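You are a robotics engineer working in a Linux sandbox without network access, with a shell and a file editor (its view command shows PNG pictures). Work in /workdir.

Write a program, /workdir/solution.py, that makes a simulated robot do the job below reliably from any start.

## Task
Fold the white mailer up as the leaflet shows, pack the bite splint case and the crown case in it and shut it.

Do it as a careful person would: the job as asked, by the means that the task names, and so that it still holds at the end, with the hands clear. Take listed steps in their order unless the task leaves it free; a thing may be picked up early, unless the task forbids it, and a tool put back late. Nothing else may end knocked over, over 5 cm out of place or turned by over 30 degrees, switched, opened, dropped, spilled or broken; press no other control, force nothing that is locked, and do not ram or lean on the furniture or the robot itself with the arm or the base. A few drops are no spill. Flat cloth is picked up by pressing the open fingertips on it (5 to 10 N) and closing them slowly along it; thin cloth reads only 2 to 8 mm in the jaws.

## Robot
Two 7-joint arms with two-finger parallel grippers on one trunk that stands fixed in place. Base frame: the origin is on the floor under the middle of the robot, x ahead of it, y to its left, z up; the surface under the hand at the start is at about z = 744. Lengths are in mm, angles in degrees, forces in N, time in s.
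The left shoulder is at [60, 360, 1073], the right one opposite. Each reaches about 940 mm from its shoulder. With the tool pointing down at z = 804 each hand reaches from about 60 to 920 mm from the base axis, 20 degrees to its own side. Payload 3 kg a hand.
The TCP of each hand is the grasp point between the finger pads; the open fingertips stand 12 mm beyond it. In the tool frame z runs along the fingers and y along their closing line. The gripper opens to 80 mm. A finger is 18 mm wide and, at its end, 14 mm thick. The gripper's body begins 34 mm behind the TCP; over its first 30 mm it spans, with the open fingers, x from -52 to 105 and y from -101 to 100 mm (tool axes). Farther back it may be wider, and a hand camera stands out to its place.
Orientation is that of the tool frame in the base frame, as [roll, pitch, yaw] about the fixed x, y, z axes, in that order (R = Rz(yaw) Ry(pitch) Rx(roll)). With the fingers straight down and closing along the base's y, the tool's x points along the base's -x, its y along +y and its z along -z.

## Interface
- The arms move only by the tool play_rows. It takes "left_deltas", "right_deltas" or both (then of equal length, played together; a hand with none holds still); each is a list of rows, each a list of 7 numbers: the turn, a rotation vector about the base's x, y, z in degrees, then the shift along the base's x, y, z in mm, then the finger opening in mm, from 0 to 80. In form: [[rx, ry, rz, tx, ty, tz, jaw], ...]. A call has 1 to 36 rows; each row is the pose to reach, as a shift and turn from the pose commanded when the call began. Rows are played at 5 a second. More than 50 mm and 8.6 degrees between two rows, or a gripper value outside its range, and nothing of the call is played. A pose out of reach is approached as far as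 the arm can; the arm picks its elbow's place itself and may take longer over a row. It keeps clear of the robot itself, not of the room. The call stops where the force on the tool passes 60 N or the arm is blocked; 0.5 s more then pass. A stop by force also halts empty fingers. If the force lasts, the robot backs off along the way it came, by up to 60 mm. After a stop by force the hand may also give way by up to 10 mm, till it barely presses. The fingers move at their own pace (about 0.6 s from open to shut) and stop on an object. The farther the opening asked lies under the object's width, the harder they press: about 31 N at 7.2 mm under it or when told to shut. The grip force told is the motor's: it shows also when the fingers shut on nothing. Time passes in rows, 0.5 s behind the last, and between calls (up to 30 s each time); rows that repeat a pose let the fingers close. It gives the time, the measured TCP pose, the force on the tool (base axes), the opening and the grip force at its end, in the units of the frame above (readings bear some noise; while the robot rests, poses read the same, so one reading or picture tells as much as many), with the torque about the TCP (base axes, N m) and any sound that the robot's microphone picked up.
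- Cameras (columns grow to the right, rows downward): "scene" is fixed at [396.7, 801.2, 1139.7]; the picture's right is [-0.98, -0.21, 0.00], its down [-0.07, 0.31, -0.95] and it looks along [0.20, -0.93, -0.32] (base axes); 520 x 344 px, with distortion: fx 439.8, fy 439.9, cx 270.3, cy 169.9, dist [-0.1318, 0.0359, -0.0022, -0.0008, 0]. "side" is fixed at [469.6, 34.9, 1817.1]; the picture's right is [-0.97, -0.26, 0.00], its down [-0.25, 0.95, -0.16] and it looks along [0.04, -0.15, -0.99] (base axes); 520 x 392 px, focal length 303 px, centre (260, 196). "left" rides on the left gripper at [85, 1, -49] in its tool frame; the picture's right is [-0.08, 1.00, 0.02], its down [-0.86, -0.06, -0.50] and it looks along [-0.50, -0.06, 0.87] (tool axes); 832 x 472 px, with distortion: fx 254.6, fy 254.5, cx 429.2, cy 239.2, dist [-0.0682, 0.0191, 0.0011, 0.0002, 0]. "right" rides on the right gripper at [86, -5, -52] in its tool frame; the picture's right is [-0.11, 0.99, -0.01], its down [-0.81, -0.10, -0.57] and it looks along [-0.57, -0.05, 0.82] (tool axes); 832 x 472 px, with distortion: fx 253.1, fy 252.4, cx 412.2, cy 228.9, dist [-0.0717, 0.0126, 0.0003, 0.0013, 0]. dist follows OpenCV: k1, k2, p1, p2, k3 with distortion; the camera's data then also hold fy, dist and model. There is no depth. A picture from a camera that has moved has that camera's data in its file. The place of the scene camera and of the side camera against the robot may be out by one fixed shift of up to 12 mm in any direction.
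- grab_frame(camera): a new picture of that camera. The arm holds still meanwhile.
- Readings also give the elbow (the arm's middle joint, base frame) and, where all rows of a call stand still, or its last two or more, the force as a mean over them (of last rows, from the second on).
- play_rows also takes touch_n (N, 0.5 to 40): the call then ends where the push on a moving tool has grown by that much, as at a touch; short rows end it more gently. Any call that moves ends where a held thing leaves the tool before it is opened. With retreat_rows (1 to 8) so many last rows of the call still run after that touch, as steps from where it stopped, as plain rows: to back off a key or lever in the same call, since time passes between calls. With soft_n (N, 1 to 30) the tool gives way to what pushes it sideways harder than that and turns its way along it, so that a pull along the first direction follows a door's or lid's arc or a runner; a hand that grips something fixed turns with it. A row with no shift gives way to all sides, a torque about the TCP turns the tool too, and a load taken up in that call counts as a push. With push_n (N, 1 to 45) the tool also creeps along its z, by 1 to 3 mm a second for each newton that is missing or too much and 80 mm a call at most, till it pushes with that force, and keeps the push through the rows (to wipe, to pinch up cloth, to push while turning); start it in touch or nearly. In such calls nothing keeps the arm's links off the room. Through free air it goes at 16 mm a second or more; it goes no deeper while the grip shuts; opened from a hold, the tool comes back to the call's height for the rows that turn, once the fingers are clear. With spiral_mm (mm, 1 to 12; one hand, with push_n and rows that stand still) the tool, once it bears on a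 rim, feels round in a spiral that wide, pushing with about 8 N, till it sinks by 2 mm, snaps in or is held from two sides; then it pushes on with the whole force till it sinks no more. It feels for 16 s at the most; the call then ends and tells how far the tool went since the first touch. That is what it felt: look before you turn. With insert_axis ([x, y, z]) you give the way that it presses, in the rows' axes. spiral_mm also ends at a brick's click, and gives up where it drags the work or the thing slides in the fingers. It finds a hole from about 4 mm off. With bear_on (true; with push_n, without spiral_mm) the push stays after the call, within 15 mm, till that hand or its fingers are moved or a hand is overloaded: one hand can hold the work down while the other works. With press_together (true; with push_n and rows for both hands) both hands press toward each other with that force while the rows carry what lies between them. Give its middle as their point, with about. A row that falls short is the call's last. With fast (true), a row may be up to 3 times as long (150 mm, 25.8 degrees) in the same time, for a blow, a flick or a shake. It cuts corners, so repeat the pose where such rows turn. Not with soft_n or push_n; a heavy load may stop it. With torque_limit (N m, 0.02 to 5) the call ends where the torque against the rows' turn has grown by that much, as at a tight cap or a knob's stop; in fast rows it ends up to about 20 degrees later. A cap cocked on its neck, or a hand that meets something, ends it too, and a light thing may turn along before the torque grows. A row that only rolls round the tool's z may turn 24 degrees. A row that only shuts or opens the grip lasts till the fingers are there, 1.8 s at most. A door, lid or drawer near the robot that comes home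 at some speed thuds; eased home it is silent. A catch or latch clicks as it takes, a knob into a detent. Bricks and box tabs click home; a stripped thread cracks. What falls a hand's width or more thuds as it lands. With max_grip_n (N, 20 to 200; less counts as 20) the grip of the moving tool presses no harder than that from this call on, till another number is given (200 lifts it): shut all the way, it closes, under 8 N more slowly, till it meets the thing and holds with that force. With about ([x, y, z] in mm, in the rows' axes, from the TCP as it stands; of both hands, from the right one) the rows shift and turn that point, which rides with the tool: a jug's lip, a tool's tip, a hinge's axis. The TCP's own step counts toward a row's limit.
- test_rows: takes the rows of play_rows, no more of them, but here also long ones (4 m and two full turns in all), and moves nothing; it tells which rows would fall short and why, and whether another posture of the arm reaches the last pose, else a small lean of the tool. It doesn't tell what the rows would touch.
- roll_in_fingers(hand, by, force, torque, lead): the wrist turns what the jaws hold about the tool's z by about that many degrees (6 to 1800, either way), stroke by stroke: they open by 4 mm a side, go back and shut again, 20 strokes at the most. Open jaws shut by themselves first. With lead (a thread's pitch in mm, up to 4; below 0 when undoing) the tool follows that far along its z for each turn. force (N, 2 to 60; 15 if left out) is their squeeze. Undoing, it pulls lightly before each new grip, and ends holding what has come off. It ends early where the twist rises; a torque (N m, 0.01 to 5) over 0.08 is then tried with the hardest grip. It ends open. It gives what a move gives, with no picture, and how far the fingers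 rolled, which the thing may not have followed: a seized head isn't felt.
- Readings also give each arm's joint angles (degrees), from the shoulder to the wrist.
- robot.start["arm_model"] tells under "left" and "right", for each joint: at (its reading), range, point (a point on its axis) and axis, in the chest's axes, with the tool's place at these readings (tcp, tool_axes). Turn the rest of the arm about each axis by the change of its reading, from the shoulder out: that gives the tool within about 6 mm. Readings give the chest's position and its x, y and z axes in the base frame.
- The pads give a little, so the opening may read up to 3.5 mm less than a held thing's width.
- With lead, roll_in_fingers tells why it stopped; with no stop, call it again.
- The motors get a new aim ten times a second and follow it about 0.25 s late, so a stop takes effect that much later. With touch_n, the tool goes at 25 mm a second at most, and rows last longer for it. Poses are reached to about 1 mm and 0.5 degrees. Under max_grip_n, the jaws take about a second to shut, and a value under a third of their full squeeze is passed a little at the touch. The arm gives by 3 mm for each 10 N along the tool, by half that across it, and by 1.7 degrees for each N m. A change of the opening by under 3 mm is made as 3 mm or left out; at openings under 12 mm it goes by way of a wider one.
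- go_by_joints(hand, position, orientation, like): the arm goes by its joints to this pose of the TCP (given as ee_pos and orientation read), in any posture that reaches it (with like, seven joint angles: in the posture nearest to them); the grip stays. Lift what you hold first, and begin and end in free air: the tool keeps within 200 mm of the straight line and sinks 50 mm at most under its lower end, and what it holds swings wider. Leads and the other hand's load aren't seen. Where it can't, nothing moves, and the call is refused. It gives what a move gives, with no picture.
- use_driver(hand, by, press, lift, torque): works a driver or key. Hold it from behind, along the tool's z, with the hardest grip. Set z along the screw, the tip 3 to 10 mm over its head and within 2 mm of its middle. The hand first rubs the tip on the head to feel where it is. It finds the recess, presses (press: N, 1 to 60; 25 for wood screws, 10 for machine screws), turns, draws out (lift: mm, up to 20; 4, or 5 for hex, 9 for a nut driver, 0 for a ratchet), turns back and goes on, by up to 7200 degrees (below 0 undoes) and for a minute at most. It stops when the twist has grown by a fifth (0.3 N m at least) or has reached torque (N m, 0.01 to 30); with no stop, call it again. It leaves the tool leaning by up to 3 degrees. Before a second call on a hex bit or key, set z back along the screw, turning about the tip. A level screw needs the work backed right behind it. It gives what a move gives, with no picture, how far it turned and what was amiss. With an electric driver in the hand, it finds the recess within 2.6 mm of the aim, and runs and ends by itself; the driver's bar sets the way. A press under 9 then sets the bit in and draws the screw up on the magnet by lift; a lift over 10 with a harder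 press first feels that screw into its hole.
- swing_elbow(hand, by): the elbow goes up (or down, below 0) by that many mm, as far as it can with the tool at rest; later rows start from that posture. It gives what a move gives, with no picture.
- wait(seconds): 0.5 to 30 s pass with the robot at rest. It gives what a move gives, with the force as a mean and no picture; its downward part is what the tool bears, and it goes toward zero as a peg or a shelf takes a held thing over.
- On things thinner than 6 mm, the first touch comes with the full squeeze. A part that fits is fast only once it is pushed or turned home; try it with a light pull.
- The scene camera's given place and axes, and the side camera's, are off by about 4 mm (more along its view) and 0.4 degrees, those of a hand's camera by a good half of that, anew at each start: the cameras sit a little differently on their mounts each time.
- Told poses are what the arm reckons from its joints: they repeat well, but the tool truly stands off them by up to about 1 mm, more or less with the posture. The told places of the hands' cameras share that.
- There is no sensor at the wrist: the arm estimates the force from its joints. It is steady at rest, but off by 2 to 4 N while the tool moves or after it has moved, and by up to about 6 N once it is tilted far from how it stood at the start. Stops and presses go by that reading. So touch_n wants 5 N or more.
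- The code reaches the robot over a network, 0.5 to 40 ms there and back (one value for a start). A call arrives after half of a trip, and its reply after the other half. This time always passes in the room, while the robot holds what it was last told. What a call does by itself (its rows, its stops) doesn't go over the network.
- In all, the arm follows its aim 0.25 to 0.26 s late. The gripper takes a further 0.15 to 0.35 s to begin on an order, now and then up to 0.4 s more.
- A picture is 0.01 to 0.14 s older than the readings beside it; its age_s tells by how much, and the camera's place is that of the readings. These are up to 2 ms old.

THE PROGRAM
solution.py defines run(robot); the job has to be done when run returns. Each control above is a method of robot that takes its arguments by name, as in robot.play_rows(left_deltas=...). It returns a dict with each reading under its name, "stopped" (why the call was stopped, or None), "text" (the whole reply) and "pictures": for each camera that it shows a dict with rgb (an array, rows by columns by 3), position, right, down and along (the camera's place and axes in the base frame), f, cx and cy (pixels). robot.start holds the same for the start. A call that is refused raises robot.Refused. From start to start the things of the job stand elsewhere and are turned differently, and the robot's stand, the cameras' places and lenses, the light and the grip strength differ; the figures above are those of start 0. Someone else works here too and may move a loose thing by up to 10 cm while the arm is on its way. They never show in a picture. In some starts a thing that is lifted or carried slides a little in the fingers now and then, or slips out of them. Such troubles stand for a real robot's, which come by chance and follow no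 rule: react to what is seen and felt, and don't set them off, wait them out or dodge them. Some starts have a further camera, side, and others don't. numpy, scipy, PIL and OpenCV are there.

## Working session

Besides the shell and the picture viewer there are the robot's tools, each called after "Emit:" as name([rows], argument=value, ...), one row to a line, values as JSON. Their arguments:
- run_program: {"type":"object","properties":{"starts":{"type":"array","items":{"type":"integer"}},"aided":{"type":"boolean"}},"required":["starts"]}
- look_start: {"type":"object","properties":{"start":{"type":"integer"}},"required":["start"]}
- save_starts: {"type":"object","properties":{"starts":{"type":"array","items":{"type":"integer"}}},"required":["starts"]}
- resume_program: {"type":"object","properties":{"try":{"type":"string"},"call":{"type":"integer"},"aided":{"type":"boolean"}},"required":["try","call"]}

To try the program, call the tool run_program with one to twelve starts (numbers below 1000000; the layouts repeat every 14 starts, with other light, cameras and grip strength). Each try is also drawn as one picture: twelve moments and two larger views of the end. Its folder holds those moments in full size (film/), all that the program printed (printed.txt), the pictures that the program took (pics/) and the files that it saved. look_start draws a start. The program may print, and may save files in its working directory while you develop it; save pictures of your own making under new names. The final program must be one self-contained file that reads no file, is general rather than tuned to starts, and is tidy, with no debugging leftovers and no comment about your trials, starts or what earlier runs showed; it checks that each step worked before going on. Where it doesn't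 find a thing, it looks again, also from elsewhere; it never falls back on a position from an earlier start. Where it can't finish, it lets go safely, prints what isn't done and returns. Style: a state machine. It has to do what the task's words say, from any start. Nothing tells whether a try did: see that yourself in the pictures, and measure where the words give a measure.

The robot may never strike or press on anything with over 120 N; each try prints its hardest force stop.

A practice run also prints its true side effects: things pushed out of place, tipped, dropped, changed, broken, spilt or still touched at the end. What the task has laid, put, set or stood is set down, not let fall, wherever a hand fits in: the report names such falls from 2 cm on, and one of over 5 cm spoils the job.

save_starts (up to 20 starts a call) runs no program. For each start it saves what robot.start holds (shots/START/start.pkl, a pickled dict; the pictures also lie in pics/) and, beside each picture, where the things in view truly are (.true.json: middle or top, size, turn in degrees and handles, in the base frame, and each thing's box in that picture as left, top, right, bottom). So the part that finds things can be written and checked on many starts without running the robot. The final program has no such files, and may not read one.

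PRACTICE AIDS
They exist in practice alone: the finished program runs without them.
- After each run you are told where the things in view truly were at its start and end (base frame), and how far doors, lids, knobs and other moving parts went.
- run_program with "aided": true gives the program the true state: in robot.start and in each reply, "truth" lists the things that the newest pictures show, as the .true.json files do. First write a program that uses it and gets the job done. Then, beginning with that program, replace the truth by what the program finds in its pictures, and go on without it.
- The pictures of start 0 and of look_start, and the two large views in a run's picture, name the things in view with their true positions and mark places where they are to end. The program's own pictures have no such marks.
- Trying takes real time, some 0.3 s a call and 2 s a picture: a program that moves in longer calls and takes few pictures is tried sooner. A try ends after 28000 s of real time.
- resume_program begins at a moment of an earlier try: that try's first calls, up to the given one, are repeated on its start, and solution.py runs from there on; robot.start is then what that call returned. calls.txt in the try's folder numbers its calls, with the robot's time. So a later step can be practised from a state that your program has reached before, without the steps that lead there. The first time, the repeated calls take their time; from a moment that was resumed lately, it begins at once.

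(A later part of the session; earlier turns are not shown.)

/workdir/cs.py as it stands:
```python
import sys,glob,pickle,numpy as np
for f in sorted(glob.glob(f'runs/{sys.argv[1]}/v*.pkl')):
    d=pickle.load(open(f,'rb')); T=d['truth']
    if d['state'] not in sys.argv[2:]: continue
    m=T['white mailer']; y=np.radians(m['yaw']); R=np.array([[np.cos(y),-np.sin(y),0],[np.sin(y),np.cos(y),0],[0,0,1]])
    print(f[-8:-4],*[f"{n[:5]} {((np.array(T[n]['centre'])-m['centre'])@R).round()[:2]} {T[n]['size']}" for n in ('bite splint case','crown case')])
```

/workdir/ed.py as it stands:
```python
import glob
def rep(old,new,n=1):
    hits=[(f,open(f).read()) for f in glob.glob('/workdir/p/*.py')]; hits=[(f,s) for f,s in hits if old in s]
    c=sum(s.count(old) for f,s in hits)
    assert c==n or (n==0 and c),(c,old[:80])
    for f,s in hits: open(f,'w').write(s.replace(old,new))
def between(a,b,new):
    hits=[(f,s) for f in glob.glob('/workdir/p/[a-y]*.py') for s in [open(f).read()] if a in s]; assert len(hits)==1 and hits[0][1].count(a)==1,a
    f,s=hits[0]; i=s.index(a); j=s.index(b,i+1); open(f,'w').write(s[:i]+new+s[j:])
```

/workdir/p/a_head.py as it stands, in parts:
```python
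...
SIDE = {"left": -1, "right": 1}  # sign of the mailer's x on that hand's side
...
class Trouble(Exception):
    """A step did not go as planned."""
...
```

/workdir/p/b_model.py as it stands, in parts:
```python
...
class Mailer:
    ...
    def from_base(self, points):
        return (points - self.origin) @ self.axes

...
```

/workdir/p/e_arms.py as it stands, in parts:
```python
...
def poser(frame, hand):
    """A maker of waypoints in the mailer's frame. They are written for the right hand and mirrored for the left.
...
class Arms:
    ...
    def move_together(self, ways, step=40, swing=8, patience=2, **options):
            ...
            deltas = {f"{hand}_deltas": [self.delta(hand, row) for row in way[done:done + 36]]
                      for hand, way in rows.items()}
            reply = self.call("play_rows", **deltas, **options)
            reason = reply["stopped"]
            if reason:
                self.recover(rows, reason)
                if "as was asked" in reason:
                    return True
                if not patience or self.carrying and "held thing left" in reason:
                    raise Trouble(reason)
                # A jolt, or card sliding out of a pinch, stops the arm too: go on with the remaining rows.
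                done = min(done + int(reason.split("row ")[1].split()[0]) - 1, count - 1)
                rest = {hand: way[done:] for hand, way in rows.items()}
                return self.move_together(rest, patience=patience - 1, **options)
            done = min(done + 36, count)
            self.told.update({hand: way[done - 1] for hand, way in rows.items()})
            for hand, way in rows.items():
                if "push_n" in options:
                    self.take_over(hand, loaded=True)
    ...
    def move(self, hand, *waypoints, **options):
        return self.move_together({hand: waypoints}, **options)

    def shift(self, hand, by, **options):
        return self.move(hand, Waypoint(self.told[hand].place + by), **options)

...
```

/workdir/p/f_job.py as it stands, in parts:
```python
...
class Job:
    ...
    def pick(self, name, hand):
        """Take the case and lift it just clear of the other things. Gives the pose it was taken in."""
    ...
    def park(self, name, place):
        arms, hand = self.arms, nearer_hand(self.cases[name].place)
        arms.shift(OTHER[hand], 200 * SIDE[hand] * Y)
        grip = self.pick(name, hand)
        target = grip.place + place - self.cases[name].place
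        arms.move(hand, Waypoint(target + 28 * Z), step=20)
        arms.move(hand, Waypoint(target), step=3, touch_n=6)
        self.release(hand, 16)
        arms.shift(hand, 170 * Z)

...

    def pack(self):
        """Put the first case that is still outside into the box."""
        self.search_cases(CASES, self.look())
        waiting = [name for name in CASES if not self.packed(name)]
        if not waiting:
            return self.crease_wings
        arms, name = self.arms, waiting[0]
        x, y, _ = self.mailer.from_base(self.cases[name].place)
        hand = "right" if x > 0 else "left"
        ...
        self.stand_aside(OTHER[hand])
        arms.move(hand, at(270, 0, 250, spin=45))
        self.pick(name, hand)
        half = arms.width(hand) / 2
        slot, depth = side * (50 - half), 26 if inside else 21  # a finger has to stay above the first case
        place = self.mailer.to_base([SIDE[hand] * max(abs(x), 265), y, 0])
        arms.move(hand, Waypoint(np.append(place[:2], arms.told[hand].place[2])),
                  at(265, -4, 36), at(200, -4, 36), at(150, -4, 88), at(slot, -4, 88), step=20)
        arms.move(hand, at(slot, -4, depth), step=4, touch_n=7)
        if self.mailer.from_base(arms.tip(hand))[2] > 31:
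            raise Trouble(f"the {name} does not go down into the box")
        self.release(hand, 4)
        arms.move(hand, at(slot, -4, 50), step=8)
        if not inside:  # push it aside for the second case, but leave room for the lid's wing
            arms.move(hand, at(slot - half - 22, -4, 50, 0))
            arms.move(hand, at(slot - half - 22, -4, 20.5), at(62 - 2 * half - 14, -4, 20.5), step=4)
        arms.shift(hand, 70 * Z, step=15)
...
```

```bash
cd /workdir && ./lg 4 | cut -c1-220
```

```text
#### 060_start13
 [sv 0] [sv 21] [sv 37] [sv 53] [cal 59] [ears 81] .13 .14 .15 .16 .17 [FW 158] .15 .7 .14 [BW 198] .9 .4/B=14 .4/B=24 .6/B=86 [R1 244] .5/B=86 cc273
  NOTE 273 press_tabs_home:1177 row 2 (right hand): limit at 68 N
  look 282 moved 3.7,2.3 0.2 L 615 @-4.5,0.8,-0.5 y-0.5 B=88 [R2 284] .14 .7/B=88 cc318 .6 [pack 327] .16 HL343
pack: row 22 (left hand): the held thing left the tool [pack 349] .16
pack: the fingers came down on the bite splint case [pack 369] .17
pack: the fingers came down on the bite splint case [pack 389] .17
pack: the fingers came down on the bite splint case
Not done: the step 'pack' and all that follows it. The mailer is not packed and shut.
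END t897  bite  -182,-1,10 y-0 crown 499,83,8 y37
#### 060_start9
 [sv 0] [sv 21] [sv 37] [cal 43] [ears 67] .13 .14 .14 .15 .17 [FW 142] .14 .6 .14 [BW 178] .9
  look 195 moved -1.2,1.0 1.3 L 500 @0.1,-3.1,-1.0 y-0.8 F=53 B=15
  look 207 moved -0.2,-0.9 0.2 L 525 @-0.7,-3.2,-1.0 y-0.1 F=53 B=23 .7/B=84 [R1 224] .5/B=84 cc261
  look 268 moved -4.2,2.3 0.1 L 575 @4.8,-0.2,-1.0 y0.7 B=85 [R2 270] .12 .6/B=86 cc306 .6 [pack 315] .16 [pack 338] .16 [pack 359] .16 [wing 364] .14 [wing 384] .15 [wing 404] .15 [tuck 409] .16 [shut 433] .17/tuck=48 .
END t1058 Lw=94 Rw=94 bite  -37,-3,12 y-0 crown 25,-1,10 y-0
#### 060_start8
 [sv 0] [sv 21] [sv 37] [sv 53] [cal 59] [ears 83] .13 .13 .14 .16 .17 [FW 160] .14 .7 .13 [BW 200] .9 .4/B=15 .4/B=23 .6/lid=-3 [R1 246] .6
  NOTE 262 press_tabs_home:1171 row 2 (left hand): limit at 65 N cc275
  look 282 moved 1.6,6.4 -0.3 L 575 @-5.1,0.4,-0.3 y0.3 B=84 LBe=103 [R2 284] .13 .6/B=86 HL306 cc319 .6 [pack 328] .16
  case crown None [pack 359] .16 [pack 382] .16 [wing 385] .14 [wing 405] .15 [wing 425] .16 [tuck 428] .17 [shut 452] .17/tuck=47 .8/tuck=47 [inspect 478] .14/lid=92
END t1082 Lw=96 Rw=96 bite  -35,-0,12 y0 crown 23,-1,11 y0
#### 060_start12
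 [sv 0] HL18
arrange: row 4 (right hand): the held thing left the tool [sv 22] [sv 43] [sv 59] [sv 75] [cal 81] [ears 103] .11 .12 .14 .15 .16 [FW 180] .14 .7 .15 [BW 216] .9 .5/B=14 .4/B=24 .6/B=86 [R1 262] .5/B=86 cc291
  NOTE 291 press_tabs_home:1177 row 2 (right hand): limit at 68 N
  look 300 moved 3.0,2.1 0.2 L 595 @-3.7,0.2,-0.5 y-0.3 B=87 LBe=100 Ri=87 [R2 302] .14 .6/B=87 cc336 .6 [pack 345] .17
  case bite  None HL367
pack: row 20 (left hand): the held thing left the tool [pack 373] .18 [pack 396] .17 [pack 417] .17 [wing 422] .15 [wing 442] .16 [wing 462] .16 [tuck 465] .18 [shut 489] .18/tuck=48 .9/tuck=48 [inspect 515] .17/lid=92
END t1134 Lw=91 Rw=96 Lt=92 Rt=94 Ri=86 bite  -37,-2,13 y-0 crown 25,-2,12 y-0
```

```bash
cd /workdir && ./ts 336 368 060_start13 | cut -c1-170; echo; ./ts 13 22 060_start12 | cut -c1-170;  ./ts 362 373 060_start12 | cut -c1-170; grep -iE "fall|fell|drop" runs/060_start1[23]/*.txt | head
```

```text
337 pick:826 |l -214.5,211.8,44.2 F 1,-0,-3 w80.1 |  @-0.3,0.8,-0.5 y-0.2
case bite  err -1.6,-2.4 y1 -2.9,-1.3
339 pick:835 |l -213.7,211.4,31.4 F 0,-0,-1 w80.1 |  @-0.3,0.8,-0.5 y-0.2
340 pick:836 |l -213.9,210.7,8.5 F 2,-1,0 w80.1 |  @-0.3,0.8,-0.5 y-0.2
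341 pick:838 |l -213.6,211.6,9.1 F 3,1,1 w51.7 |  @-0.3,0.8,-0.5 y-0.2
342 pick:842 |l -213.5,211.4,36.6 F 1,-1,-1 w51.7 |  @-0.3,0.8,-0.5 y-0.2
NOTE 343 pack:1209 stopped in row 22 (left hand): the held thing left the tool
343 pack:1209 |l -155.1,-3.7,82.8 F 2,1,0 w3.6 |  @-0.3,0.8,-0.5 y-0.2
pack: stopped in row 22 (left hand): the held thing left the tool
344 withdraw:798 |l -155.1,-3.6,82.8 F 1,2,0 w0.0 |  @-0.3,0.8,-0.5 y-0.2
345 withdraw:801 |l -154.6,-4.0,172.6 F 0,0,-2 w0.0 |  @-0.3,0.8,-0.5 y-0.2
346 withdraw:802 |l -155.1,-4.1,269.5 F 3,0,-2 w0.0 |  @-0.3,0.8,-0.5 y-0.2
347 withdraw:798 |r 269.9,-19.7,219.6 F 1,2,-1 w0.0 |  @-0.3,0.8,-0.5 y-0.2
348 withdraw:801 |r 269.7,-20.2,309.9 F 1,2,-2 w0.0 |  @-0.3,0.8,-0.5 y-0.2
349 withdraw:802 |r 269.6,-19.6,269.3 F -1,3,-1 w0.0 |  @-0.3,0.8,-0.5 y-0.2
== pack call 349 t816
look 352 moved -0.0,-0.1 0.1 L 1645 @-0.2,0.9,-0.5 y-0.3 
case bite  err -1.5,0.2 y0 0.9,0.6
case crown err -1.8,0.9 y0 -6.6,-13.5
353 stand_aside:1273 |r 270.2,-19.7,220.1 F -0,3,1 w0.0 |  @-0.2,0.9,-0.5 y-0.3
354 pack:1204 |l -269.4,0.1,250.1 F 1,2,0 w0.0 |  @-0.2,0.9,-0.5 y-0.3
355 pick:826 |l -181.3,-0.6,178.4 F 3,-1,-2 w80.1 |  @-0.2,0.9,-0.5 y-0.3
case bite  err -1.2,-0.0 y0 -0.1,0.4
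357 pick:826 |l -181.3,-0.4,104.2 F 3,0,-1 w80.1 |  @-0.2,0.9,-0.5 y-0.3
case bite  err -1.8,0.0 y-0 -1.0,-0.3
359 pick:826 |l -181.1,-1.5,43.3 F 2,0,0 w80.1 |  @-0.2,0.9,-0.5 y-0.3
case bite  err -2.4,0.3 y-0 -2.3,-1.5
361 pick:835 |l -181.8,-2.1,31.0 F 2,-2,-1 w80.1 |  @-0.2,0.9,-0.5 y-0.3
NOTE 362 pick:836 stopped in row 5 (left hand): the force on the tool changed by as much as was asked
362 pick:836 |l -181.2,-2.1,17.9 F 0,1,-1 w80.1 |  @-0.2,0.9,-0.5 y-0.3
pack: the fingers came down on the bite splint case
363 withdraw:798 |l -181.2,-1.9,18.1 F 1,1,-1 w80.1 |  @-0.2,0.9,-0.5 y-0.3
364 withdraw:800 |l -181.3,-1.9,18.1 F 1,1,-1 w80.1 |  @-0.2,0.9,-0.5 y-0.3
365 withdraw:801 |l -181.9,-1.3,107.4 F 1,-0,-3 w80.1 |  @-0.2,0.9,-0.5 y-0.3
366 withdraw:802 |l -181.4,-1.1,269.1 F 2,-0,-0 w80.1 |  @-0.2,0.9,-0.5 y-0.3
367 withdraw:798 |r 270.2,-20.0,219.9 F 1,3,0 w0.0 |  @-0.2,0.9,-0.5 y-0.3
368 withdraw:801 |r 270.5,-19.1,310.4 F -1,1,-0 w0.0 |  @-0.2,0.9,-0.5 y-0.3

14 pick:835 |r -67.3,-237.8,34.4 F 2,0,1 w80.0 |  @-2.6,-3.7,1.2 y0.3
15 pick:836 |r -66.5,-237.2,12.3 F 0,1,1 w80.0 |  @-2.6,-3.7,1.2 y0.3
16 pick:838 |r -66.5,-237.8,12.1 F 1,1,0 w50.2 |  @-2.6,-3.7,1.2 y0.3
17 pick:842 |r -67.1,-237.9,39.6 F 2,0,-1 w50.2 |  @-2.6,-3.7,1.2 y0.3
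NOTE 18 park:856 stopped in row 4 (right hand): the held thing left the tool
18 park:856 |r -128.2,-276.0,40.6 F 2,1,0 w18.6 |  @-2.6,-3.7,1.2 y0.3
arrange: stopped in row 4 (right hand): the held thing left the tool
NOTE 19 withdraw:795 stopped in row 11 (right hand): the force on the tool changed by as much as was asked
19 withdraw:795 |r -127.9,-275.6,6.4 F 1,0,2 w0.0 |  @-2.6,-3.7,1.2 y0.3
20 withdraw:798 |r -127.8,-275.7,6.4 F 0,1,2 w0.0 |  @-2.6,-3.7,1.2 y0.3
21 withdraw:801 |r -150.8,-255.5,91.6 F 2,-0,-0 w0.0 |  @-2.6,-3.7,1.2 y0.3
22 withdraw:802 |r -151.0,-254.8,256.9 F 2,1,-1 w0.0 |  @-2.6,-3.7,1.2 y0.3
== survey call 22 t42
363 pick:835 |l -480.0,116.6,31.7 F 0,0,0 w80.0 | Rt=92 Ri=87 @-0.6,-0.1,-0.5 y0.0
364 pick:836 |l -480.4,116.4,9.1 F -0,-0,1 w80.0 | Rt=92 Ri=87 @-0.6,-0.1,-0.5 y0.0
365 pick:838 |l -480.4,116.4,9.1 F -0,-0,1 w48.6 | Rt=92 Ri=87 @-0.6,-0.1,-0.5 y0.0
366 pick:842 |l -480.4,116.2,37.0 F 0,0,-2 w48.6 | Rt=92 Ri=87 @-0.6,-0.1,-0.5 y0.0
NOTE 367 pack:1209 stopped in row 20 (left hand): the held thing left the tool
367 pack:1209 |l -187.2,-4.4,50.2 F -1,-0,-2 w0.0 | Rt=92 @-0.6,-0.1,-0.5 y0.0
pack: stopped in row 20 (left hand): the held thing left the tool
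368 withdraw:798 |l -187.3,-4.4,49.1 F -0,-0,-2 w0.0 | Rt=92 @-0.6,-0.1,-0.5 y0.0
369 withdraw:801 |l -187.4,-5.0,139.5 F 0,1,-2 w0.0 | Rt=92 @-0.6,-0.1,-0.5 y0.0
370 withdraw:802 |l -187.2,-5.1,254.7 F -1,-1,-2 w0.0 | Rt=92 @-0.6,-0.1,-0.5 y0.0
371 withdraw:798 |r 269.1,-19.9,219.8 F -1,0,-1 w0.0 | Rt=92 @-0.6,-0.1,-0.5 y0.0
372 withdraw:801 |r 269.3,-20.5,309.5 F -1,-0,-2 w0.0 | Rt=92 @-0.6,-0.1,-0.5 y0.0
373 withdraw:802 |r 269.4,-19.9,254.8 F -1,2,-0 w0.0 | Rt=92 @-0.6,-0.1,-0.5 y0.0
== pack call 373 t836
```

```bash
cd /workdir && cat > /tmp/e.py <<'EOF'
from ed import *
rep('''        self.pick(name, hand)
        half =''','''        if abs(x) < 215 and abs(y) < 180:
            self.draw_clear(name, hand)
            return self.pack
        self.pick(name, hand)
        half =''')
rep('''    def pack(self):''','''    def draw_clear(self, name, hand):
        """A case that lies too near the box for the open hand is drawn away under the fingertips."""
        arms, at = self.arms, poser(self.mailer, hand)
        x, y, _ = self.mailer.from_base(self.cases[name].place)

        def on_top(x, z):
            return at(x, y, z, 0, spin=90, lean=25, point=(9, 0, 12))

        arms.move(hand, on_top(abs(x) + 60, 130), on_top(abs(x) + 8, 70))
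        if not arms.move(hand, on_top(abs(x) + 8, 8), step=3, touch_n=6):
            raise Trouble(f"the fingertips missed the {name}")
        arms.shift(hand, -3 * Z)
        arms.shift(hand, self.mailer.axes @ X * SIDE[hand] * (250 - abs(x)), step=5)
        arms.shift(hand, 100 * Z, step=15)

    def pack(self):''')
rep('''arms.move(hand, at(slot, -4, depth), step=4, touch_n=7)''','''arms.move(hand, at(slot, -4, depth), step=5, touch_n=7)''')
rep('''                if not patience or self.carrying and "held thing left" in reason:
                    raise Trouble(reason)
''','''                if self.carrying and "held thing left" in reason:
                    self.carrying = None
                    raise Trouble("the case has slipped out of the fingers")
                if not patience:
                    raise Trouble(reason)
''')
EOF
PYTHONPATH=. python /tmp/e.py && ./mk resume=060_start13:349 stop=crease_wings
```

```text
(no output)
```

Emit:
resume_program(try="060_start13", call=349, aided=true)

```text
start 13: the program ran to its end; ended at 942 s after 81 calls; force stops 1, the hardest at 68 N; side effects: none; picture: runs/061_start13/film.png
truly, at the start (base frame, mm): white mailer middle [667.0, -262.0, 736.0], turned 132.0 degrees; bite splint case middle [699.0, 62.0, 745.0], turned 54.0 degrees; white mailer inside top [664.0, -265.0, 738.0], turned 132.0 degrees; crown case middle [642.0, -532.0, 743.0], turned -54.0 degrees; white mailer tuck flap middle [476.0, -434.0, 736.0], turned to -0.0 degrees (shut 90.0, open 0.0); white mailer right lid wing middle [470.0, -304.0, 736.0], turned to 0.0 degrees (shut 90.0, open 0.0); white mailer lid middle [538.0, -379.0, 736.0], turned to -0.0 degrees (shut 90.0, open 0.0);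 white mailer back wall middle [602.0, -321.0, 736.0], turned to -0.0 degrees (shut 90.0, open 0.0); white mailer right back ear middle [529.0, -238.0, 736.0], turned to 0.0 degrees (shut 90.0, open 0.0); white mailer left lid wing middle [604.0, -453.0, 736.0], turned to 0.0 degrees (shut 90.0, open 0.0); white mailer right front ear middle [658.0, -122.0, 736.0], turned to -0.0 degrees (shut 90.0, open 0.0); white mailer right inner wall middle [541.0, -121.0, 736.0], turned to 0.0 degrees (shut 90.0, open 0.0); white mailer right wall top middle [563.0, -147.0, 736.0], turned to 0.0 degrees (shut 90.0, open 0.0); white mailer right outer wall middle [587.0, -173.0, 736.0], turned to -0.0 degrees (shut 90.0, open 0.0); white mailer left back ear middle [676.0, -402.0, 736.0], turned to 0.0 degrees (shut 90.0, open 0.0); white mailer front wall middle [732.0, -203.0, 736.0], turned to 0.0 degrees (shut 90.0, open 0.0)
truly, at the end (base frame, mm): white mailer middle [566.0, -31.0, 736.0], turned -91.0 degrees; bite splint case middle [564.0, 5.0, 748.0], turned -2.0 degrees; white mailer inside top [570.0, -31.0, 738.0], turned -91.0 degrees; crown case middle [563.0, -56.0, 746.0], turned -1.0 degrees; white mailer right lid wing middle [622.0, -132.0, 855.0], turned to 0.2 degrees (shut 90.0, open 0.0); white mailer tuck flap middle [625.0, -32.0, 937.0], turned to -0.0 degrees (shut 90.0, open 0.0); white mailer left lid wing middle [625.0, 69.0, 855.0], turned to 0.2 degrees (shut 90.0, open 0.0); white mailer right wall top middle [564.0, -116.0, 799.0], turned to 90.8 degrees (shut 90.0, open 0.0); white mailer left wall top middle [567.0, 54.0, 799.0], turned to 89.9 degrees (shut 90.0, open 0.0); white mailer right front ear middle [533.0, -115.0, 766.0],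 turned to 89.5 degrees (shut 90.0, open 0.0); white mailer left front ear middle [535.0, 55.0, 766.0], turned to 89.5 degrees (shut 90.0, open 0.0); white mailer lid middle [624.0, -32.0, 854.0], turned to -0.5 degrees (shut 90.0, open 0.0); white mailer right outer wall middle [564.0, -119.0, 768.0], turned to 89.6 degrees (shut 90.0, open 0.0); white mailer left outer wall middle [567.0, 58.0, 768.0], turned to 89.6 degrees (shut 90.0, open 0.0); white mailer right inner wall middle [564.0, -112.0, 768.0], turned to 88.5 degrees (shut 90.0, open 0.0); white mailer left inner wall middle [567.0, 51.0, 768.0], turned to 89.5 degrees (shut 90.0, open 0.0)
truly, parts that move: white mailer tuck flap turns from 90 (shut) to 0 (open) degrees: -0 at the start, -0 to -0 on the way, -0 at the end; white mailer right lid wing turns from 90 (shut) to 0 (open) degrees: 0 at the start, 0 to 0.2 on the way, 0.2 at the end; white mailer lid turns from 90 (shut) to 0 (open) degrees: -0 at the start, -1.2 to 0.2 on the way, -0.5 at the end; white mailer back wall turns from 90 (shut) to 0 (open) degrees: -0 at the start, -0.2 to 89.5 on the way, 89.5 at the end; white mailer right back ear turns from 90 (shut) to 0 (open) degrees: 0 at the start, 0 to 159.9 on the way, 89.5 at the end; white mailer left lid wing turns from 90 (shut) to 0 (open) degrees: 0 at the start, 0 to 0.2 on the way, 0.2 at the end; white mailer right front ear turns from 90 (shut) to 0 (open) degrees: -0 at the start, -0 to 158 on the way, 89.5 at the end; white mailer right inner wall turns from 90 (shut) to 0 (open) degrees: 0 at the start, 0 to 136.8 on the way, 88.5 at the end
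```

```bash
cd /workdir && ./ts 354 366 $(ls runs | tail -1) | cut -c1-130; ./lg 1; python cs.py 061_start13 pack | head -5
```

```text
354 pack:1222 |l -270.4,0.4,249.8 F 2,2,-2 w0.0 |  @-0.2,0.8,-0.5 y-0.2
355 draw_clear:1201 |l -181.4,-0.7,73.7 F 1,-1,0 w0.0 |  @-0.2,0.8,-0.5 y-0.2
NOTE 356 draw_clear:1202 stopped in row 19 (left hand): the force on the tool changed by as much as was asked
356 draw_clear:1202 |l -180.8,0.1,24.3 F 0,0,2 w0.0 |  @-0.2,0.8,-0.5 y-0.2
357 draw_clear:1204 |l -181.0,-0.1,24.2 F 2,1,8 w0.0 |  @-0.2,0.8,-0.5 y-0.2
358 draw_clear:1205 |l -249.4,-0.2,24.2 F 3,0,10 w0.0 |  @-0.2,0.8,-0.5 y-0.2
359 draw_clear:1206 |l -250.1,-1.1,120.9 F 1,0,-1 w0.0 |  @-0.2,0.8,-0.5 y-0.2
== pack call 359 t835
look 362 moved 0.1,-0.0 -0.0 L 1675 @-0.3,0.9,-0.5 y-0.2 
case bite  err 7.5,-14.5 y34 7.0,-9.6
case crown err -2.1,0.1 y3 -5.7,-16.0
363 stand_aside:1294 |r 271.0,-20.1,220.6 F 1,1,-0 w0.0 |  @-0.3,0.9,-0.5 y-0.2
364 pack:1222 |l -269.3,-0.9,249.9 F 0,1,-1 w0.0 |  @-0.3,0.9,-0.5 y-0.2
365 pick:829 |l -235.3,7.2,179.3 F 1,1,1 w80.1 |  @-0.3,0.9,-0.5 y-0.2
case bite  err -0.8,-0.3 y0 0.5,-0.4
#### 061_start13
 [pack 349] .16 [pack 359] .16
  case bite  err 7.5,-14.5 y34 7.0,-9.6 [pack 382] .16 HL398
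pack: the case has slipped out of the fingers [pack 404] .16
  case crown err 2.0,9.3 y2 -1.0,-19.2 [pack 425] .16 [wing 430]
END t942  bite  -36,-1,13 y-1 crown 25,-2,11 y-0
v351 bite  [-181.   -1.] [76.0, 53.0, 21.0] crown [500.  85.] [50.0, 50.0, 17.0]
v352 bite  [-181.   -1.] [76.0, 53.0, 21.0] crown [500.  85.] [50.0, 50.0, 17.0]
v361 bite  [-250.   -1.] [76.0, 53.0, 21.0] crown [500.  85.] [50.0, 50.0, 17.0]
v362 bite  [-250.   -1.] [76.0, 53.0, 21.0] crown [500.  85.] [50.0, 50.0, 17.0]
v366 bite  [-250.   -1.] [76.0, 53.0, 21.0] crown [500.  85.] [50.0, 50.0, 17.0]
```

```bash
cd /workdir && ./ts 396 399 061_start13 | cut -c1-130; ./ts 373 382 061_start13 | cut -c1-130; sed -n '392,400p' runs/061_start13/calls.txt | cut -c1-100; grep -c . runs/061_start13/calls.txt; python cs.py 061_start13 pack | tail -12
```

```text
396 pick:841 |r 498.6,82.2,9.0 F 1,3,-0 w49.4 |  @-0.1,0.9,-0.5 y-0.2
397 pick:845 |r 498.9,81.8,36.2 F 0,1,-2 w49.4 |  @-0.1,0.9,-0.5 y-0.2
NOTE 398 pack:1230 stopped in row 9 (right hand): the held thing left the tool
398 pack:1230 |r 362.2,31.4,36.2 F 1,2,-0 w33.3 |  @-0.1,0.9,-0.5 y-0.2
pack: the case has slipped out of the fingers
399 withdraw:801 |l -269.6,-20.0,220.3 F 1,0,-1 w0.0 |  @-0.1,0.9,-0.5 y-0.2
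373 pick:841 |l -249.8,-2.2,9.0 F 1,-1,1 w51.7 |  @-0.3,0.9,-0.5 y-0.2
374 pick:845 |l -249.7,-2.7,36.8 F 2,-1,-0 w51.7 |  @-0.3,0.9,-0.5 y-0.2
375 pack:1230 |l -24.1,-3.8,87.5 F 1,-0,-1 w51.7 |  @-0.3,0.9,-0.5 y-0.2
376 pack:1232 |l -24.3,-3.9,20.9 F 1,1,-1 w51.7 |  @-0.3,0.9,-0.5 y-0.2
377 release:852 |l -24.0,-4.3,20.9 F 3,0,0 w55.9 |  @-0.3,0.9,-0.5 y-0.2
378 pack:1236 |l -23.9,-4.0,49.8 F 2,0,-1 w55.9 |  @-0.3,0.9,-0.5 y-0.2
379 pack:1238 |l 23.8,-4.3,50.2 F 0,1,0 w0.0 |  @-0.3,0.9,-0.5 y-0.2
380 pack:1239 |l 4.3,-4.4,20.3 F 3,0,0 w0.0 |  @-0.3,0.9,-0.5 y-0.2
381 pack:1240 |l 3.7,-4.9,89.9 F 2,-0,-0 w0.0 |  @-0.3,0.9,-0.5 y-0.2
382 pack:1241 |l -149.5,-21.2,149.0 F 2,0,0 w0.0 |  @-0.3,0.9,-0.5 y-0.2
== pack call 382 t873
392 886.9 s play_rows
393 887.0 s grab_frame
394 887.9 s play_rows
395 889.6 s play_rows
396 891.3 s play_rows
397 892.5 s play_rows
398 894.6 s play_rows
399 895.3 s play_rows
400 898.2 s play_rows
430
v384 bite  [-36.  -3.] [76.0, 53.0, 21.0] crown [500.  85.] [50.0, 50.0, 17.0]
v385 bite  [-36.  -3.] [76.0, 53.0, 21.0] crown [500.  85.] [50.0, 50.0, 17.0]
v389 bite  [-36.  -3.] [76.0, 53.0, 21.0] crown [500.  85.] [50.0, 50.0, 17.0]
v391 bite  [-36.  -3.] [76.0, 53.0, 21.0] crown [500.  85.] [50.0, 50.0, 17.0]
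v393 bite  [-36.  -3.] [76.0, 53.0, 21.0] crown [500.  85.] [50.0, 50.0, 17.0]
v406 bite  [-36.  -3.] [76.0, 53.0, 21.0] crown [411.  53.] [50.0, 50.0, 17.0]
v407 bite  [-36.  -3.] [76.0, 53.0, 21.0] crown [411.  53.] [50.0, 50.0, 17.0]
v411 bite  [-36.  -3.] [76.0, 53.0, 21.0] crown [411.  53.] [50.0, 50.0, 17.0]
v413 bite  [-36.  -3.] [76.0, 53.0, 21.0] crown [411.  53.] [50.0, 50.0, 17.0]
v415 bite  [-36.  -3.] [76.0, 53.0, 21.0] crown [411.  53.] [50.0, 50.0, 17.0]
v429 bite  [-36.  -3.] [76.0, 53.0, 21.0] crown [25. -3.] [50.0, 50.0, 17.0]
v430 bite  [-36.  -3.] [76.0, 53.0, 21.0] crown [25. -3.] [50.0, 50.0, 17.0]
```

```bash
cd /workdir && ./mk
```

```text
(no output)
```

Emit:
run_program(starts=[3,11,26,27], aided=true)

```text
start 3: the program ran to its end; ended at 1046 s after 457 calls; force stops 1, the hardest at 79 N; side effects: none; picture: runs/062_start3/film.png
truly, at the start (base frame, mm): white mailer middle [579.0, 277.0, 737.0], turned -147.0 degrees; bite splint case middle [619.0, 537.0, 745.0], turned -104.0 degrees; white mailer inside top [581.0, 274.0, 738.0], turned -147.0 degrees; crown case middle [827.0, -56.0, 744.0], turned -171.0 degrees; steriliser box middle [518.0, 888.0, 768.0], turned 1.0 degrees
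truly, at the end (base frame, mm): white mailer middle [577.0, 29.0, 737.0], turned -92.0 degrees; bite splint case middle [574.0, 65.0, 748.0], turned 178.0 degrees; white mailer inside top [581.0, 29.0, 738.0], turned -92.0 degrees; crown case middle [574.0, 2.0, 747.0], turned 178.0 degrees; white mailer right wall top middle [574.0, -56.0, 800.0], turned to 88.3 degrees (shut 90.0, open 0.0); white mailer left wall top middle [579.0, 114.0, 800.0], turned to 88.6 degrees (shut 90.0, open 0.0); white mailer right front ear middle [542.0, -55.0, 767.0], turned to 89.5 degrees (shut 90.0, open 0.0); white mailer left front ear middle [548.0, 115.0, 767.0], turned to 89.5 degrees (shut 90.0, open 0.0); white mailer right outer wall middle [574.0, -59.0, 768.0], turned to 89.6 degrees (shut 90.0, open 0.0); white mailer left outer wall middle [580.0, 118.0, 768.0], turned to 89.6 degrees (shut 90.0, open 0.0); white mailer right lid wing middle [576.0, -45.0, 774.0], turned to 95.7 degrees (shut 90.0, open 0.0); white mailer left lid wing middle [580.0, 104.0, 774.0], turned to 95.8 degrees (shut 90.0, open 0.0); white mailer right inner wall middle [574.0, -52.0, 769.0], turned to 91.0 degrees (shut 90.0, open 0.0); white mailer left inner wall middle [579.0, 111.0, 769.0], turned to 90.7 degrees (shut 90.0, open 0.0); white mailer right back ear middle [605.0, -57.0, 766.0], turned to 89.5 degrees (shut 90.0, open 0.0); white mailer left back ear middle [610.0, 113.0, 766.0], turned to 89.5 degrees (shut 90.0, open 0.0)
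truly, parts that move: white mailer back wall turns from 90 (shut) to 0 (open) degrees: -0 at the start, -0 to 90.9 on the way, 90.9 at the end; white mailer right back ear turns from 90 (shut) to 0 (open) degrees: 0 at the start, 0 to 160 on the way, 89.5 at the end; white mailer right outer wall turns from 90 (shut) to 0 (open) degrees: -0 at the start, -2 to 90.6 on the way, 89.6 at the end; white mailer front wall turns from 90 (shut) to 0 (open) degrees: 0 at the start, -0.1 to 92.4 on the way, 89.4 at the end; white mailer lid turns from 90 (shut) to 0 (open) degrees: -0 at the start, -3.4 to 91.5 on the way, 91.5 at the end; white mailer right wall top turns from 90 (shut) to 0 (open) degrees: -0 at the start, -0.4 to 90.4 on the way, 88.3 at the end; white mailer left back ear turns from 90 (shut) to 0 (open) degrees: 0 at the start, 0 to 160.5 on the way, 89.5 at the end; white mailer left outer wall turns from 90 (shut) to 0 (open) degrees: -0 at the start, -0 to 90.5 on the way, 89.6 at the end

start 11: the program ran to its end; ended at 1019 s after 451 calls; force stops 0; side effects: none; picture: runs/062_start11/film.png
truly, at the start (base frame, mm): white mailer middle [614.0, 134.0, 736.0], turned -79.0 degrees; bite splint case middle [764.0, -119.0, 744.0], turned 118.0 degrees; white mailer inside top [618.0, 135.0, 737.0], turned -79.0 degrees; crown case middle [496.0, 419.0, 744.0], turned 100.0 degrees; white mailer right inner wall middle [650.0, -52.0, 736.0], turned to 0.0 degrees (shut 90.0, open 0.0); white mailer right front ear middle [550.0, 9.0, 736.0], turned to -0.0 degrees (shut 90.0, open 0.0); white mailer right wall top middle [644.0, -18.0, 736.0], turned to 0.0 degrees (shut 90.0, open 0.0); white mailer right outer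 wall middle [637.0, 16.0, 736.0], turned to -0.0 degrees (shut 90.0, open 0.0); white mailer left inner wall middle [578.0, 320.0, 736.0], turned to 0.0 degrees (shut 90.0, open 0.0); white mailer left wall top middle [585.0, 286.0, 736.0], turned to 0.0 degrees (shut 90.0, open 0.0); white mailer right back ear middle [720.0, 43.0, 736.0], turned to 0.0 degrees (shut 90.0, open 0.0); white mailer front wall middle [528.0, 117.0, 736.0], turned to 0.0 degrees (shut 90.0, open 0.0); white mailer left outer wall middle [591.0, 252.0, 736.0], turned to -0.0 degrees (shut 90.0, open 0.0); white mailer left front ear middle [508.0, 225.0, 736.0], turned to -0.0 degrees (shut 90.0, open 0.0); white mailer left back ear middle [678.0, 258.0, 736.0], turned to 0.0 degrees (shut 90.0, open 0.0); white mailer back wall middle [701.0, 151.0, 736.0], turned to -0.0 degrees (shut 90.0, open 0.0)
truly, at the end (base frame, mm): white mailer middle [561.0, -3.0, 736.0], turned -89.0 degrees; bite splint case middle [564.0, -38.0, 747.0], turned -177.0 degrees; white mailer inside top [565.0, -3.0, 737.0], turned -89.0 degrees; crown case middle [559.0, 21.0, 747.0], turned 92.0 degrees; white mailer left wall top middle [559.0, 82.0, 799.0], turned to 89.8 degrees (shut 90.0, open 0.0); white mailer right wall top middle [563.0, -88.0, 799.0], turned to 93.7 degrees (shut 90.0, open 0.0); white mailer left front ear middle [528.0, 81.0, 766.0], turned to 89.5 degrees (shut 90.0, open 0.0); white mailer right front ear middle [532.0, -89.0, 766.0], turned to 89.5 degrees (shut 90.0, open 0.0); white mailer left outer wall middle [559.0, 86.0, 768.0], turned to 89.6 degrees (shut 90.0, open 0.0); white mailer right outer wall middle [563.0, -92.0, 768.0], turned to 89.6 degrees (shut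 90.0, open 0.0); white mailer left lid wing middle [561.0, 72.0, 774.0], turned to 95.1 degrees (shut 90.0, open 0.0); white mailer right lid wing middle [564.0, -78.0, 774.0], turned to 95.9 degrees (shut 90.0, open 0.0); white mailer left inner wall middle [559.0, 78.0, 768.0], turned to 89.6 degrees (shut 90.0, open 0.0); white mailer right inner wall middle [563.0, -84.0, 768.0], turned to 85.7 degrees (shut 90.0, open 0.0); white mailer left back ear middle [590.0, 83.0, 766.0], turned to 89.5 degrees (shut 90.0, open 0.0); white mailer right back ear middle [594.0, -87.0, 766.0], turned to 89.5 degrees (shut 90.0, open 0.0)
truly, parts that move: white mailer right inner wall turns from 90 (shut) to 0 (open) degrees: 0 at the start, 0 to 109.2 on the way, 85.7 at the end; white mailer right front ear turns from 90 (shut) to 0 (open) degrees: -0 at the start, -0 to 158.1 on the way, 89.5 at the end; white mailer right wall top turns from 90 (shut) to 0 (open) degrees: 0 at the start, 0 to 94.9 on the way, 93.7 at the end; white mailer right outer wall turns from 90 (shut) to 0 (open) degrees: -0 at the start, -0 to 90.4 on the way, 89.6 at the end; white mailer left inner wall turns from 90 (shut) to 0 (open) degrees: 0 at the start, 0 to 136.4 on the way, 89.6 at the end; white mailer left wall top turns from 90 (shut) to 0 (open) degrees: 0 at the start, -0.4 to 91.2 on the way, 89.8 at the end; white mailer right back ear turns from 90 (shut) to 0 (open) degrees: 0 at the start, 0 to 158.2 on the way, 89.5 at the end; white mailer front wall turns from 90 (shut) to 0 (open) degrees: 0 at the start, -0.1 to 92.4 on the way, 89.3 at the end

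start 26: the program ran to its end; ended at 1151 s after 510 calls; force stops 0; side effects: none; picture: runs/062_start26/film.png
truly, at the start (base frame, mm): white mailer middle [710.0, 157.0, 750.0], turned 48.0 degrees; bite splint case middle [662.0, 477.0, 759.0], turned -131.0 degrees; white mailer inside top [707.0, 160.0, 752.0], turned 48.0 degrees; crown case middle [837.0, -48.0, 758.0], turned 72.0 degrees; white mailer tuck flap middle [520.0, 331.0, 750.0], turned to -0.0 degrees (shut 90.0, open 0.0); white mailer lid middle [581.0, 275.0, 750.0], turned to -0.0 degrees (shut 90.0, open 0.0); white mailer right lid wing middle [649.0, 349.0, 750.0], turned to 0.0 degrees (shut 90.0, open 0.0); white mailer left lid wing middle [514.0, 201.0, 750.0], turned to 0.0 degrees (shut 90.0, open 0.0); white mailer back wall middle [645.0, 217.0, 750.0], turned to -0.0 degrees (shut 90.0, open 0.0); white mailer right back ear middle [720.0, 297.0, 750.0], turned to 0.0 degrees (shut 90.0, open 0.0); white mailer left back ear middle [572.0, 135.0, 750.0], turned to 0.0 degrees (shut 90.0, open 0.0); white mailer right outer wall middle [791.0, 246.0, 750.0], turned to -0.0 degrees (shut 90.0, open 0.0); white mailer left outer wall middle [629.0, 69.0, 750.0], turned to -0.0 degrees (shut 90.0, open 0.0); white mailer right wall top middle [815.0, 272.0, 750.0], turned to 0.0 degrees (shut 90.0, open 0.0); white mailer left wall top middle [606.0, 43.0, 750.0], turned to 0.0 degrees (shut 90.0, open 0.0); white mailer right inner wall middle [838.0, 297.0, 750.0], turned to 0.0 degrees (shut 90.0, open 0.0)
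truly, at the end (base frame, mm): white mailer middle [562.0, -1.0, 750.0], turned -90.0 degrees; bite splint case middle [559.0, 37.0, 762.0], turned -180.0 degrees; white mailer inside top [566.0, -1.0, 752.0], turned -90.0 degrees; crown case middle [560.0, -27.0, 761.0], turned 90.0 degrees; white mailer left wall top middle [561.0, 84.0, 813.0], turned to 91.5 degrees (shut 90.0, open 0.0); white mailer right wall top middle [562.0, -86.0, 813.0], turned to 91.0 degrees (shut 90.0, open 0.0); white mailer left front ear middle [530.0, 84.0, 781.0], turned to 89.5 degrees (shut 90.0, open 0.0); white mailer right front ear middle [531.0, -86.0, 781.0], turned to 89.5 degrees (shut 90.0, open 0.0); white mailer left outer wall middle [561.0, 88.0, 782.0], turned to 89.6 degrees (shut 90.0, open 0.0); white mailer right outer wall middle [563.0, -89.0, 782.0], turned to 89.6 degrees (shut 90.0, open 0.0); white mailer left lid wing middle [563.0, 74.0, 788.0], turned to 96.3 degrees (shut 90.0, open 0.0); white mailer right lid wing middle [564.0, -75.0, 788.0], turned to 96.3 degrees (shut 90.0, open 0.0); white mailer left inner wall middle [561.0, 80.0, 782.0], turned to 87.8 degrees (shut 90.0, open 0.0); white mailer right inner wall middle [562.0, -82.0, 782.0], turned to 88.4 degrees (shut 90.0, open 0.0); white mailer left back ear middle [592.0, 84.0, 780.0], turned to 89.5 degrees (shut 90.0, open 0.0); white mailer right back ear middle [593.0, -86.0, 780.0], turned to 89.5 degrees (shut 90.0, open 0.0)
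truly, parts that move: white mailer tuck flap turns from 90 (shut) to 0 (open) degrees: -0 at the start, -0 to 114.1 on the way, 88.1 at the end; white mailer lid turns from 90 (shut) to 0 (open) degrees: -0 at the start, -2.8 to 91.5 on the way, 91.5 at the end; white mailer right lid wing turns from 90 (shut) to 0 (open) degrees: 0 at the start, 0 to 162.1 on the way, 96.3 at the end; white mailer left lid wing turns from 90 (shut) to 0 (open) degrees: 0 at the start, 0 to 162.5 on the way, 96.3 at the end; white mailer back wall turns from 90 (shut) to 0 (open) degrees: -0 at the start, -0.1 to 91.2 on the way, 90.9 at the end; white mailer right back ear turns from 90 (shut) to 0 (open) degrees: 0 at the start, 0 to 157.5 on the way, 89.5 at the end; white mailer left back ear turns from 90 (shut) to 0 (open) degrees: 0 at the start, 0 to 159.9 on the way, 89.5 at the end; white mailer right outer wall turns from 90 (shut) to 0 (open) degrees: -0 at the start, -0 to 90.6 on the way, 89.6 at the end

start 27: the program ran to its end; ended at 1136 s after 521 calls; force stops 0; side effects: none; picture: runs/062_start27/film.png
truly, at the start (base frame, mm): white mailer middle [667.0, -262.0, 736.0], turned 132.0 degrees; bite splint case middle [699.0, 62.0, 745.0], turned 54.0 degrees; white mailer inside top [664.0, -265.0, 738.0], turned 132.0 degrees; crown case middle [642.0, -532.0, 743.0], turned -54.0 degrees; white mailer tuck flap middle [476.0, -434.0, 736.0], turned to -0.0 degrees (shut 90.0, open 0.0); white mailer lid middle [538.0, -379.0, 736.0], turned to -0.0 degrees (shut 90.0, open 0.0); white mailer right lid wing middle [470.0, -304.0, 736.0], turned to 0.0 degrees (shut 90.0, open 0.0); white mailer left lid wing middle [604.0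, -453.0, 736.0], turned to 0.0 degrees (shut 90.0, open 0.0); white mailer back wall middle [602.0, -321.0, 736.0], turned to -0.0 degrees (shut 90.0, open 0.0); white mailer right back ear middle [529.0, -238.0, 736.0], turned to 0.0 degrees (shut 90.0, open 0.0); white mailer left back ear middle [676.0, -402.0, 736.0], turned to 0.0 degrees (shut 90.0, open 0.0); white mailer right inner wall middle [541.0, -121.0, 736.0], turned to 0.0 degrees (shut 90.0, open 0.0); white mailer right outer wall middle [587.0, -173.0, 736.0], turned to -0.0 degrees (shut 90.0, open 0.0); white mailer right wall top middle [563.0, -147.0, 736.0], turned to 0.0 degrees (shut 90.0, open 0.0); white mailer left outer wall middle [747.0, -351.0, 736.0], turned to -0.0 degrees (shut 90.0, open 0.0); white mailer left wall top middle [771.0, -377.0, 736.0], turned to 0.0 degrees (shut 90.0, open 0.0)
truly, at the end (base frame, mm): white mailer middle [560.0, -58.0, 736.0], turned -86.0 degrees; bite splint case middle [555.0, -24.0, 748.0], turned 5.0 degrees; white mailer inside top [564.0, -58.0, 738.0], turned -86.0 degrees; crown case middle [558.0, -85.0, 746.0], turned 4.0 degrees; white mailer left wall top middle [554.0, 27.0, 799.0], turned to 88.3 degrees (shut 90.0, open 0.0); white mailer right wall top middle [565.0, -143.0, 799.0], turned to 92.6 degrees (shut 90.0, open 0.0); white mailer left front ear middle [522.0, 24.0, 767.0], turned to 89.5 degrees (shut 90.0, open 0.0); white mailer right front ear middle [534.0, -146.0, 767.0], turned to 89.5 degrees (shut 90.0, open 0.0); white mailer left outer wall middle [554.0, 30.0, 768.0], turned to 89.6 degrees (shut 90.0, open 0.0); white mailer left lid wing middle [556.0, 16.0, 774.0], turned to 95.0 degrees (shut 90.0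, open 0.0); white mailer right lid wing middle [566.0, -135.0, 774.0], turned to 90.2 degrees (shut 90.0, open 0.0); white mailer left inner wall middle [554.0, 23.0, 769.0], turned to 91.0 degrees (shut 90.0, open 0.0); white mailer right outer wall middle [566.0, -147.0, 768.0], turned to 89.6 degrees (shut 90.0, open 0.0); white mailer right inner wall middle [565.0, -140.0, 768.0], turned to 86.7 degrees (shut 90.0, open 0.0); white mailer left back ear middle [585.0, 29.0, 766.0], turned to 89.5 degrees (shut 90.0, open 0.0); white mailer right back ear middle [596.0, -141.0, 766.0], turned to 89.5 degrees (shut 90.0, open 0.0)
truly, parts that move: white mailer tuck flap turns from 90 (shut) to 0 (open) degrees: -0 at the start, -1.4 to 114.3 on the way, 88.1 at the end; white mailer lid turns from 90 (shut) to 0 (open) degrees: -0 at the start, -1.5 to 91.5 on the way, 91.5 at the end; white mailer right lid wing turns from 90 (shut) to 0 (open) degrees: 0 at the start, 0 to 161.2 on the way, 90.2 at the end; white mailer left lid wing turns from 90 (shut) to 0 (open) degrees: 0 at the start, 0 to 160 on the way, 95 at the end; white mailer back wall turns from 90 (shut) to 0 (open) degrees: -0 at the start, -0 to 91.1 on the way, 90.9 at the end; white mailer right back ear turns from 90 (shut) to 0 (open) degrees: 0 at the start, 0 to 157.8 on the way, 89.5 at the end; white mailer left back ear turns from 90 (shut) to 0 (open) degrees: 0 at the start, 0 to 161 on the way, 89.5 at the end; white mailer right inner wall turns from 90 (shut) to 0 (open) degrees: 0 at the start, 0 to 106.5 on the way, 86.7 at the end
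```

```bash
cd /workdir && ./lg 4 | sed -E 's/ \.[0-9]+(\/[A-Za-z]+=-?[0-9]+)*//g' | cut -c1-220
```

```text
#### 062_start11
 [sv 0] [sv 21] [sv 37] [cal 43] [ears 65] [FW 140] [BW 176] [R1 222] HL237 cc250
  look 257 moved 3.0,1.4 0.4 L 640 @-4.9,-0.4,-0.3 y-0.6 B=88 [R2 259] cc293 [pack 302] [pack 325] [pack 348]
  case bite  err 4.1,-7.1 y1 -4.1,-6.0 [wing 351] [wing 371] [wing 391] [tuck 394] [shut 418] [inspect 444]
END t1018 Lw=95 Rw=96 Rt=94 Ri=86 bite  35,2,12 y2 crown -24,-1,12 y1
#### 062_start3
 [sv 0] [sv 21] [sv 37] [cal 43] [ears 65] [FW 142] [BW 182] [R1 228]
  NOTE 244 press_tabs_home:1174 row 3 (right hand): limit at 79 N cc257 [R2 266] HL288 cc301 [pack 310] [pack 333] [pack 354] [wing 357] [wing 377] [wing 397] [tuck 400] [shut 424] [inspect 450]
END t1046 Lw=96 Rw=96 bite  -35,-3,13 y-0 crown 28,-1,12 y-0
#### 062_start27
 [sv 0] [sv 21] [sv 37] [sv 53] [cal 59] [ears 83] [FW 162] [BW 202] [R1 248] cc267
  look 274 moved 3.4,1.0 0.3 L 555 @-4.7,0.2,-0.2 y-0.1 B=88 [R2 276] HL298 HL303 cc312
  NOTE 318 go_home:750 left hand out of reach, row 3 (row 3: the arm would meet the other arm; short by 16.0 mm and 5.0 degrees)
roll second side: the left arm does not get there
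  NOTE 321 withdraw:804 left hand out of reach, row 1 (row 1: the arm would meet the other arm; short by 8.0 mm and 0.0 degrees)
while lifting the left hand clear: the left arm does not get there [R2 324]
  look 335 moved -4.3,0.3 -0.2 L 660 @2.6,0.8,-0.2 y0.2  [pack 337] [pack 360]
  case crown None [pack 387] [wing 392] [wing 412] [wing 432] [tuck 435] [shut 461] [inspect 487]
  shape lid ajar [956, 431, 1686, 1587] Lw=95 Rw=90 Rt=93 Ri=87 [shut 494] [inspect 514]
END t1136 Lw=95 Rw=90 Rt=93 Ri=87 bite  -36,-1,13 y1 crown 25,-2,11 y0
#### 062_start26
 [sv 0] [sv 21] [sv 37] [sv 53] [cal 59] [ears 81] [FW 160] [BW 196] [R1 242] HL263 cc272 [R2 281] cc317 [pack 326]
  case bite  None [pack 355] [pack 378] [wing 381] [wing 401] [wing 421] [tuck 424] [shut 448] [inspect 476]
  shape lid ajar [947, 692, 1821, 1552] Lw=96 Rw=96 [shut 483] [inspect 503]
END t1151 Lw=96 Rw=96 bite  -39,-2,13 y-0 crown 25,-2,12 y-0
```

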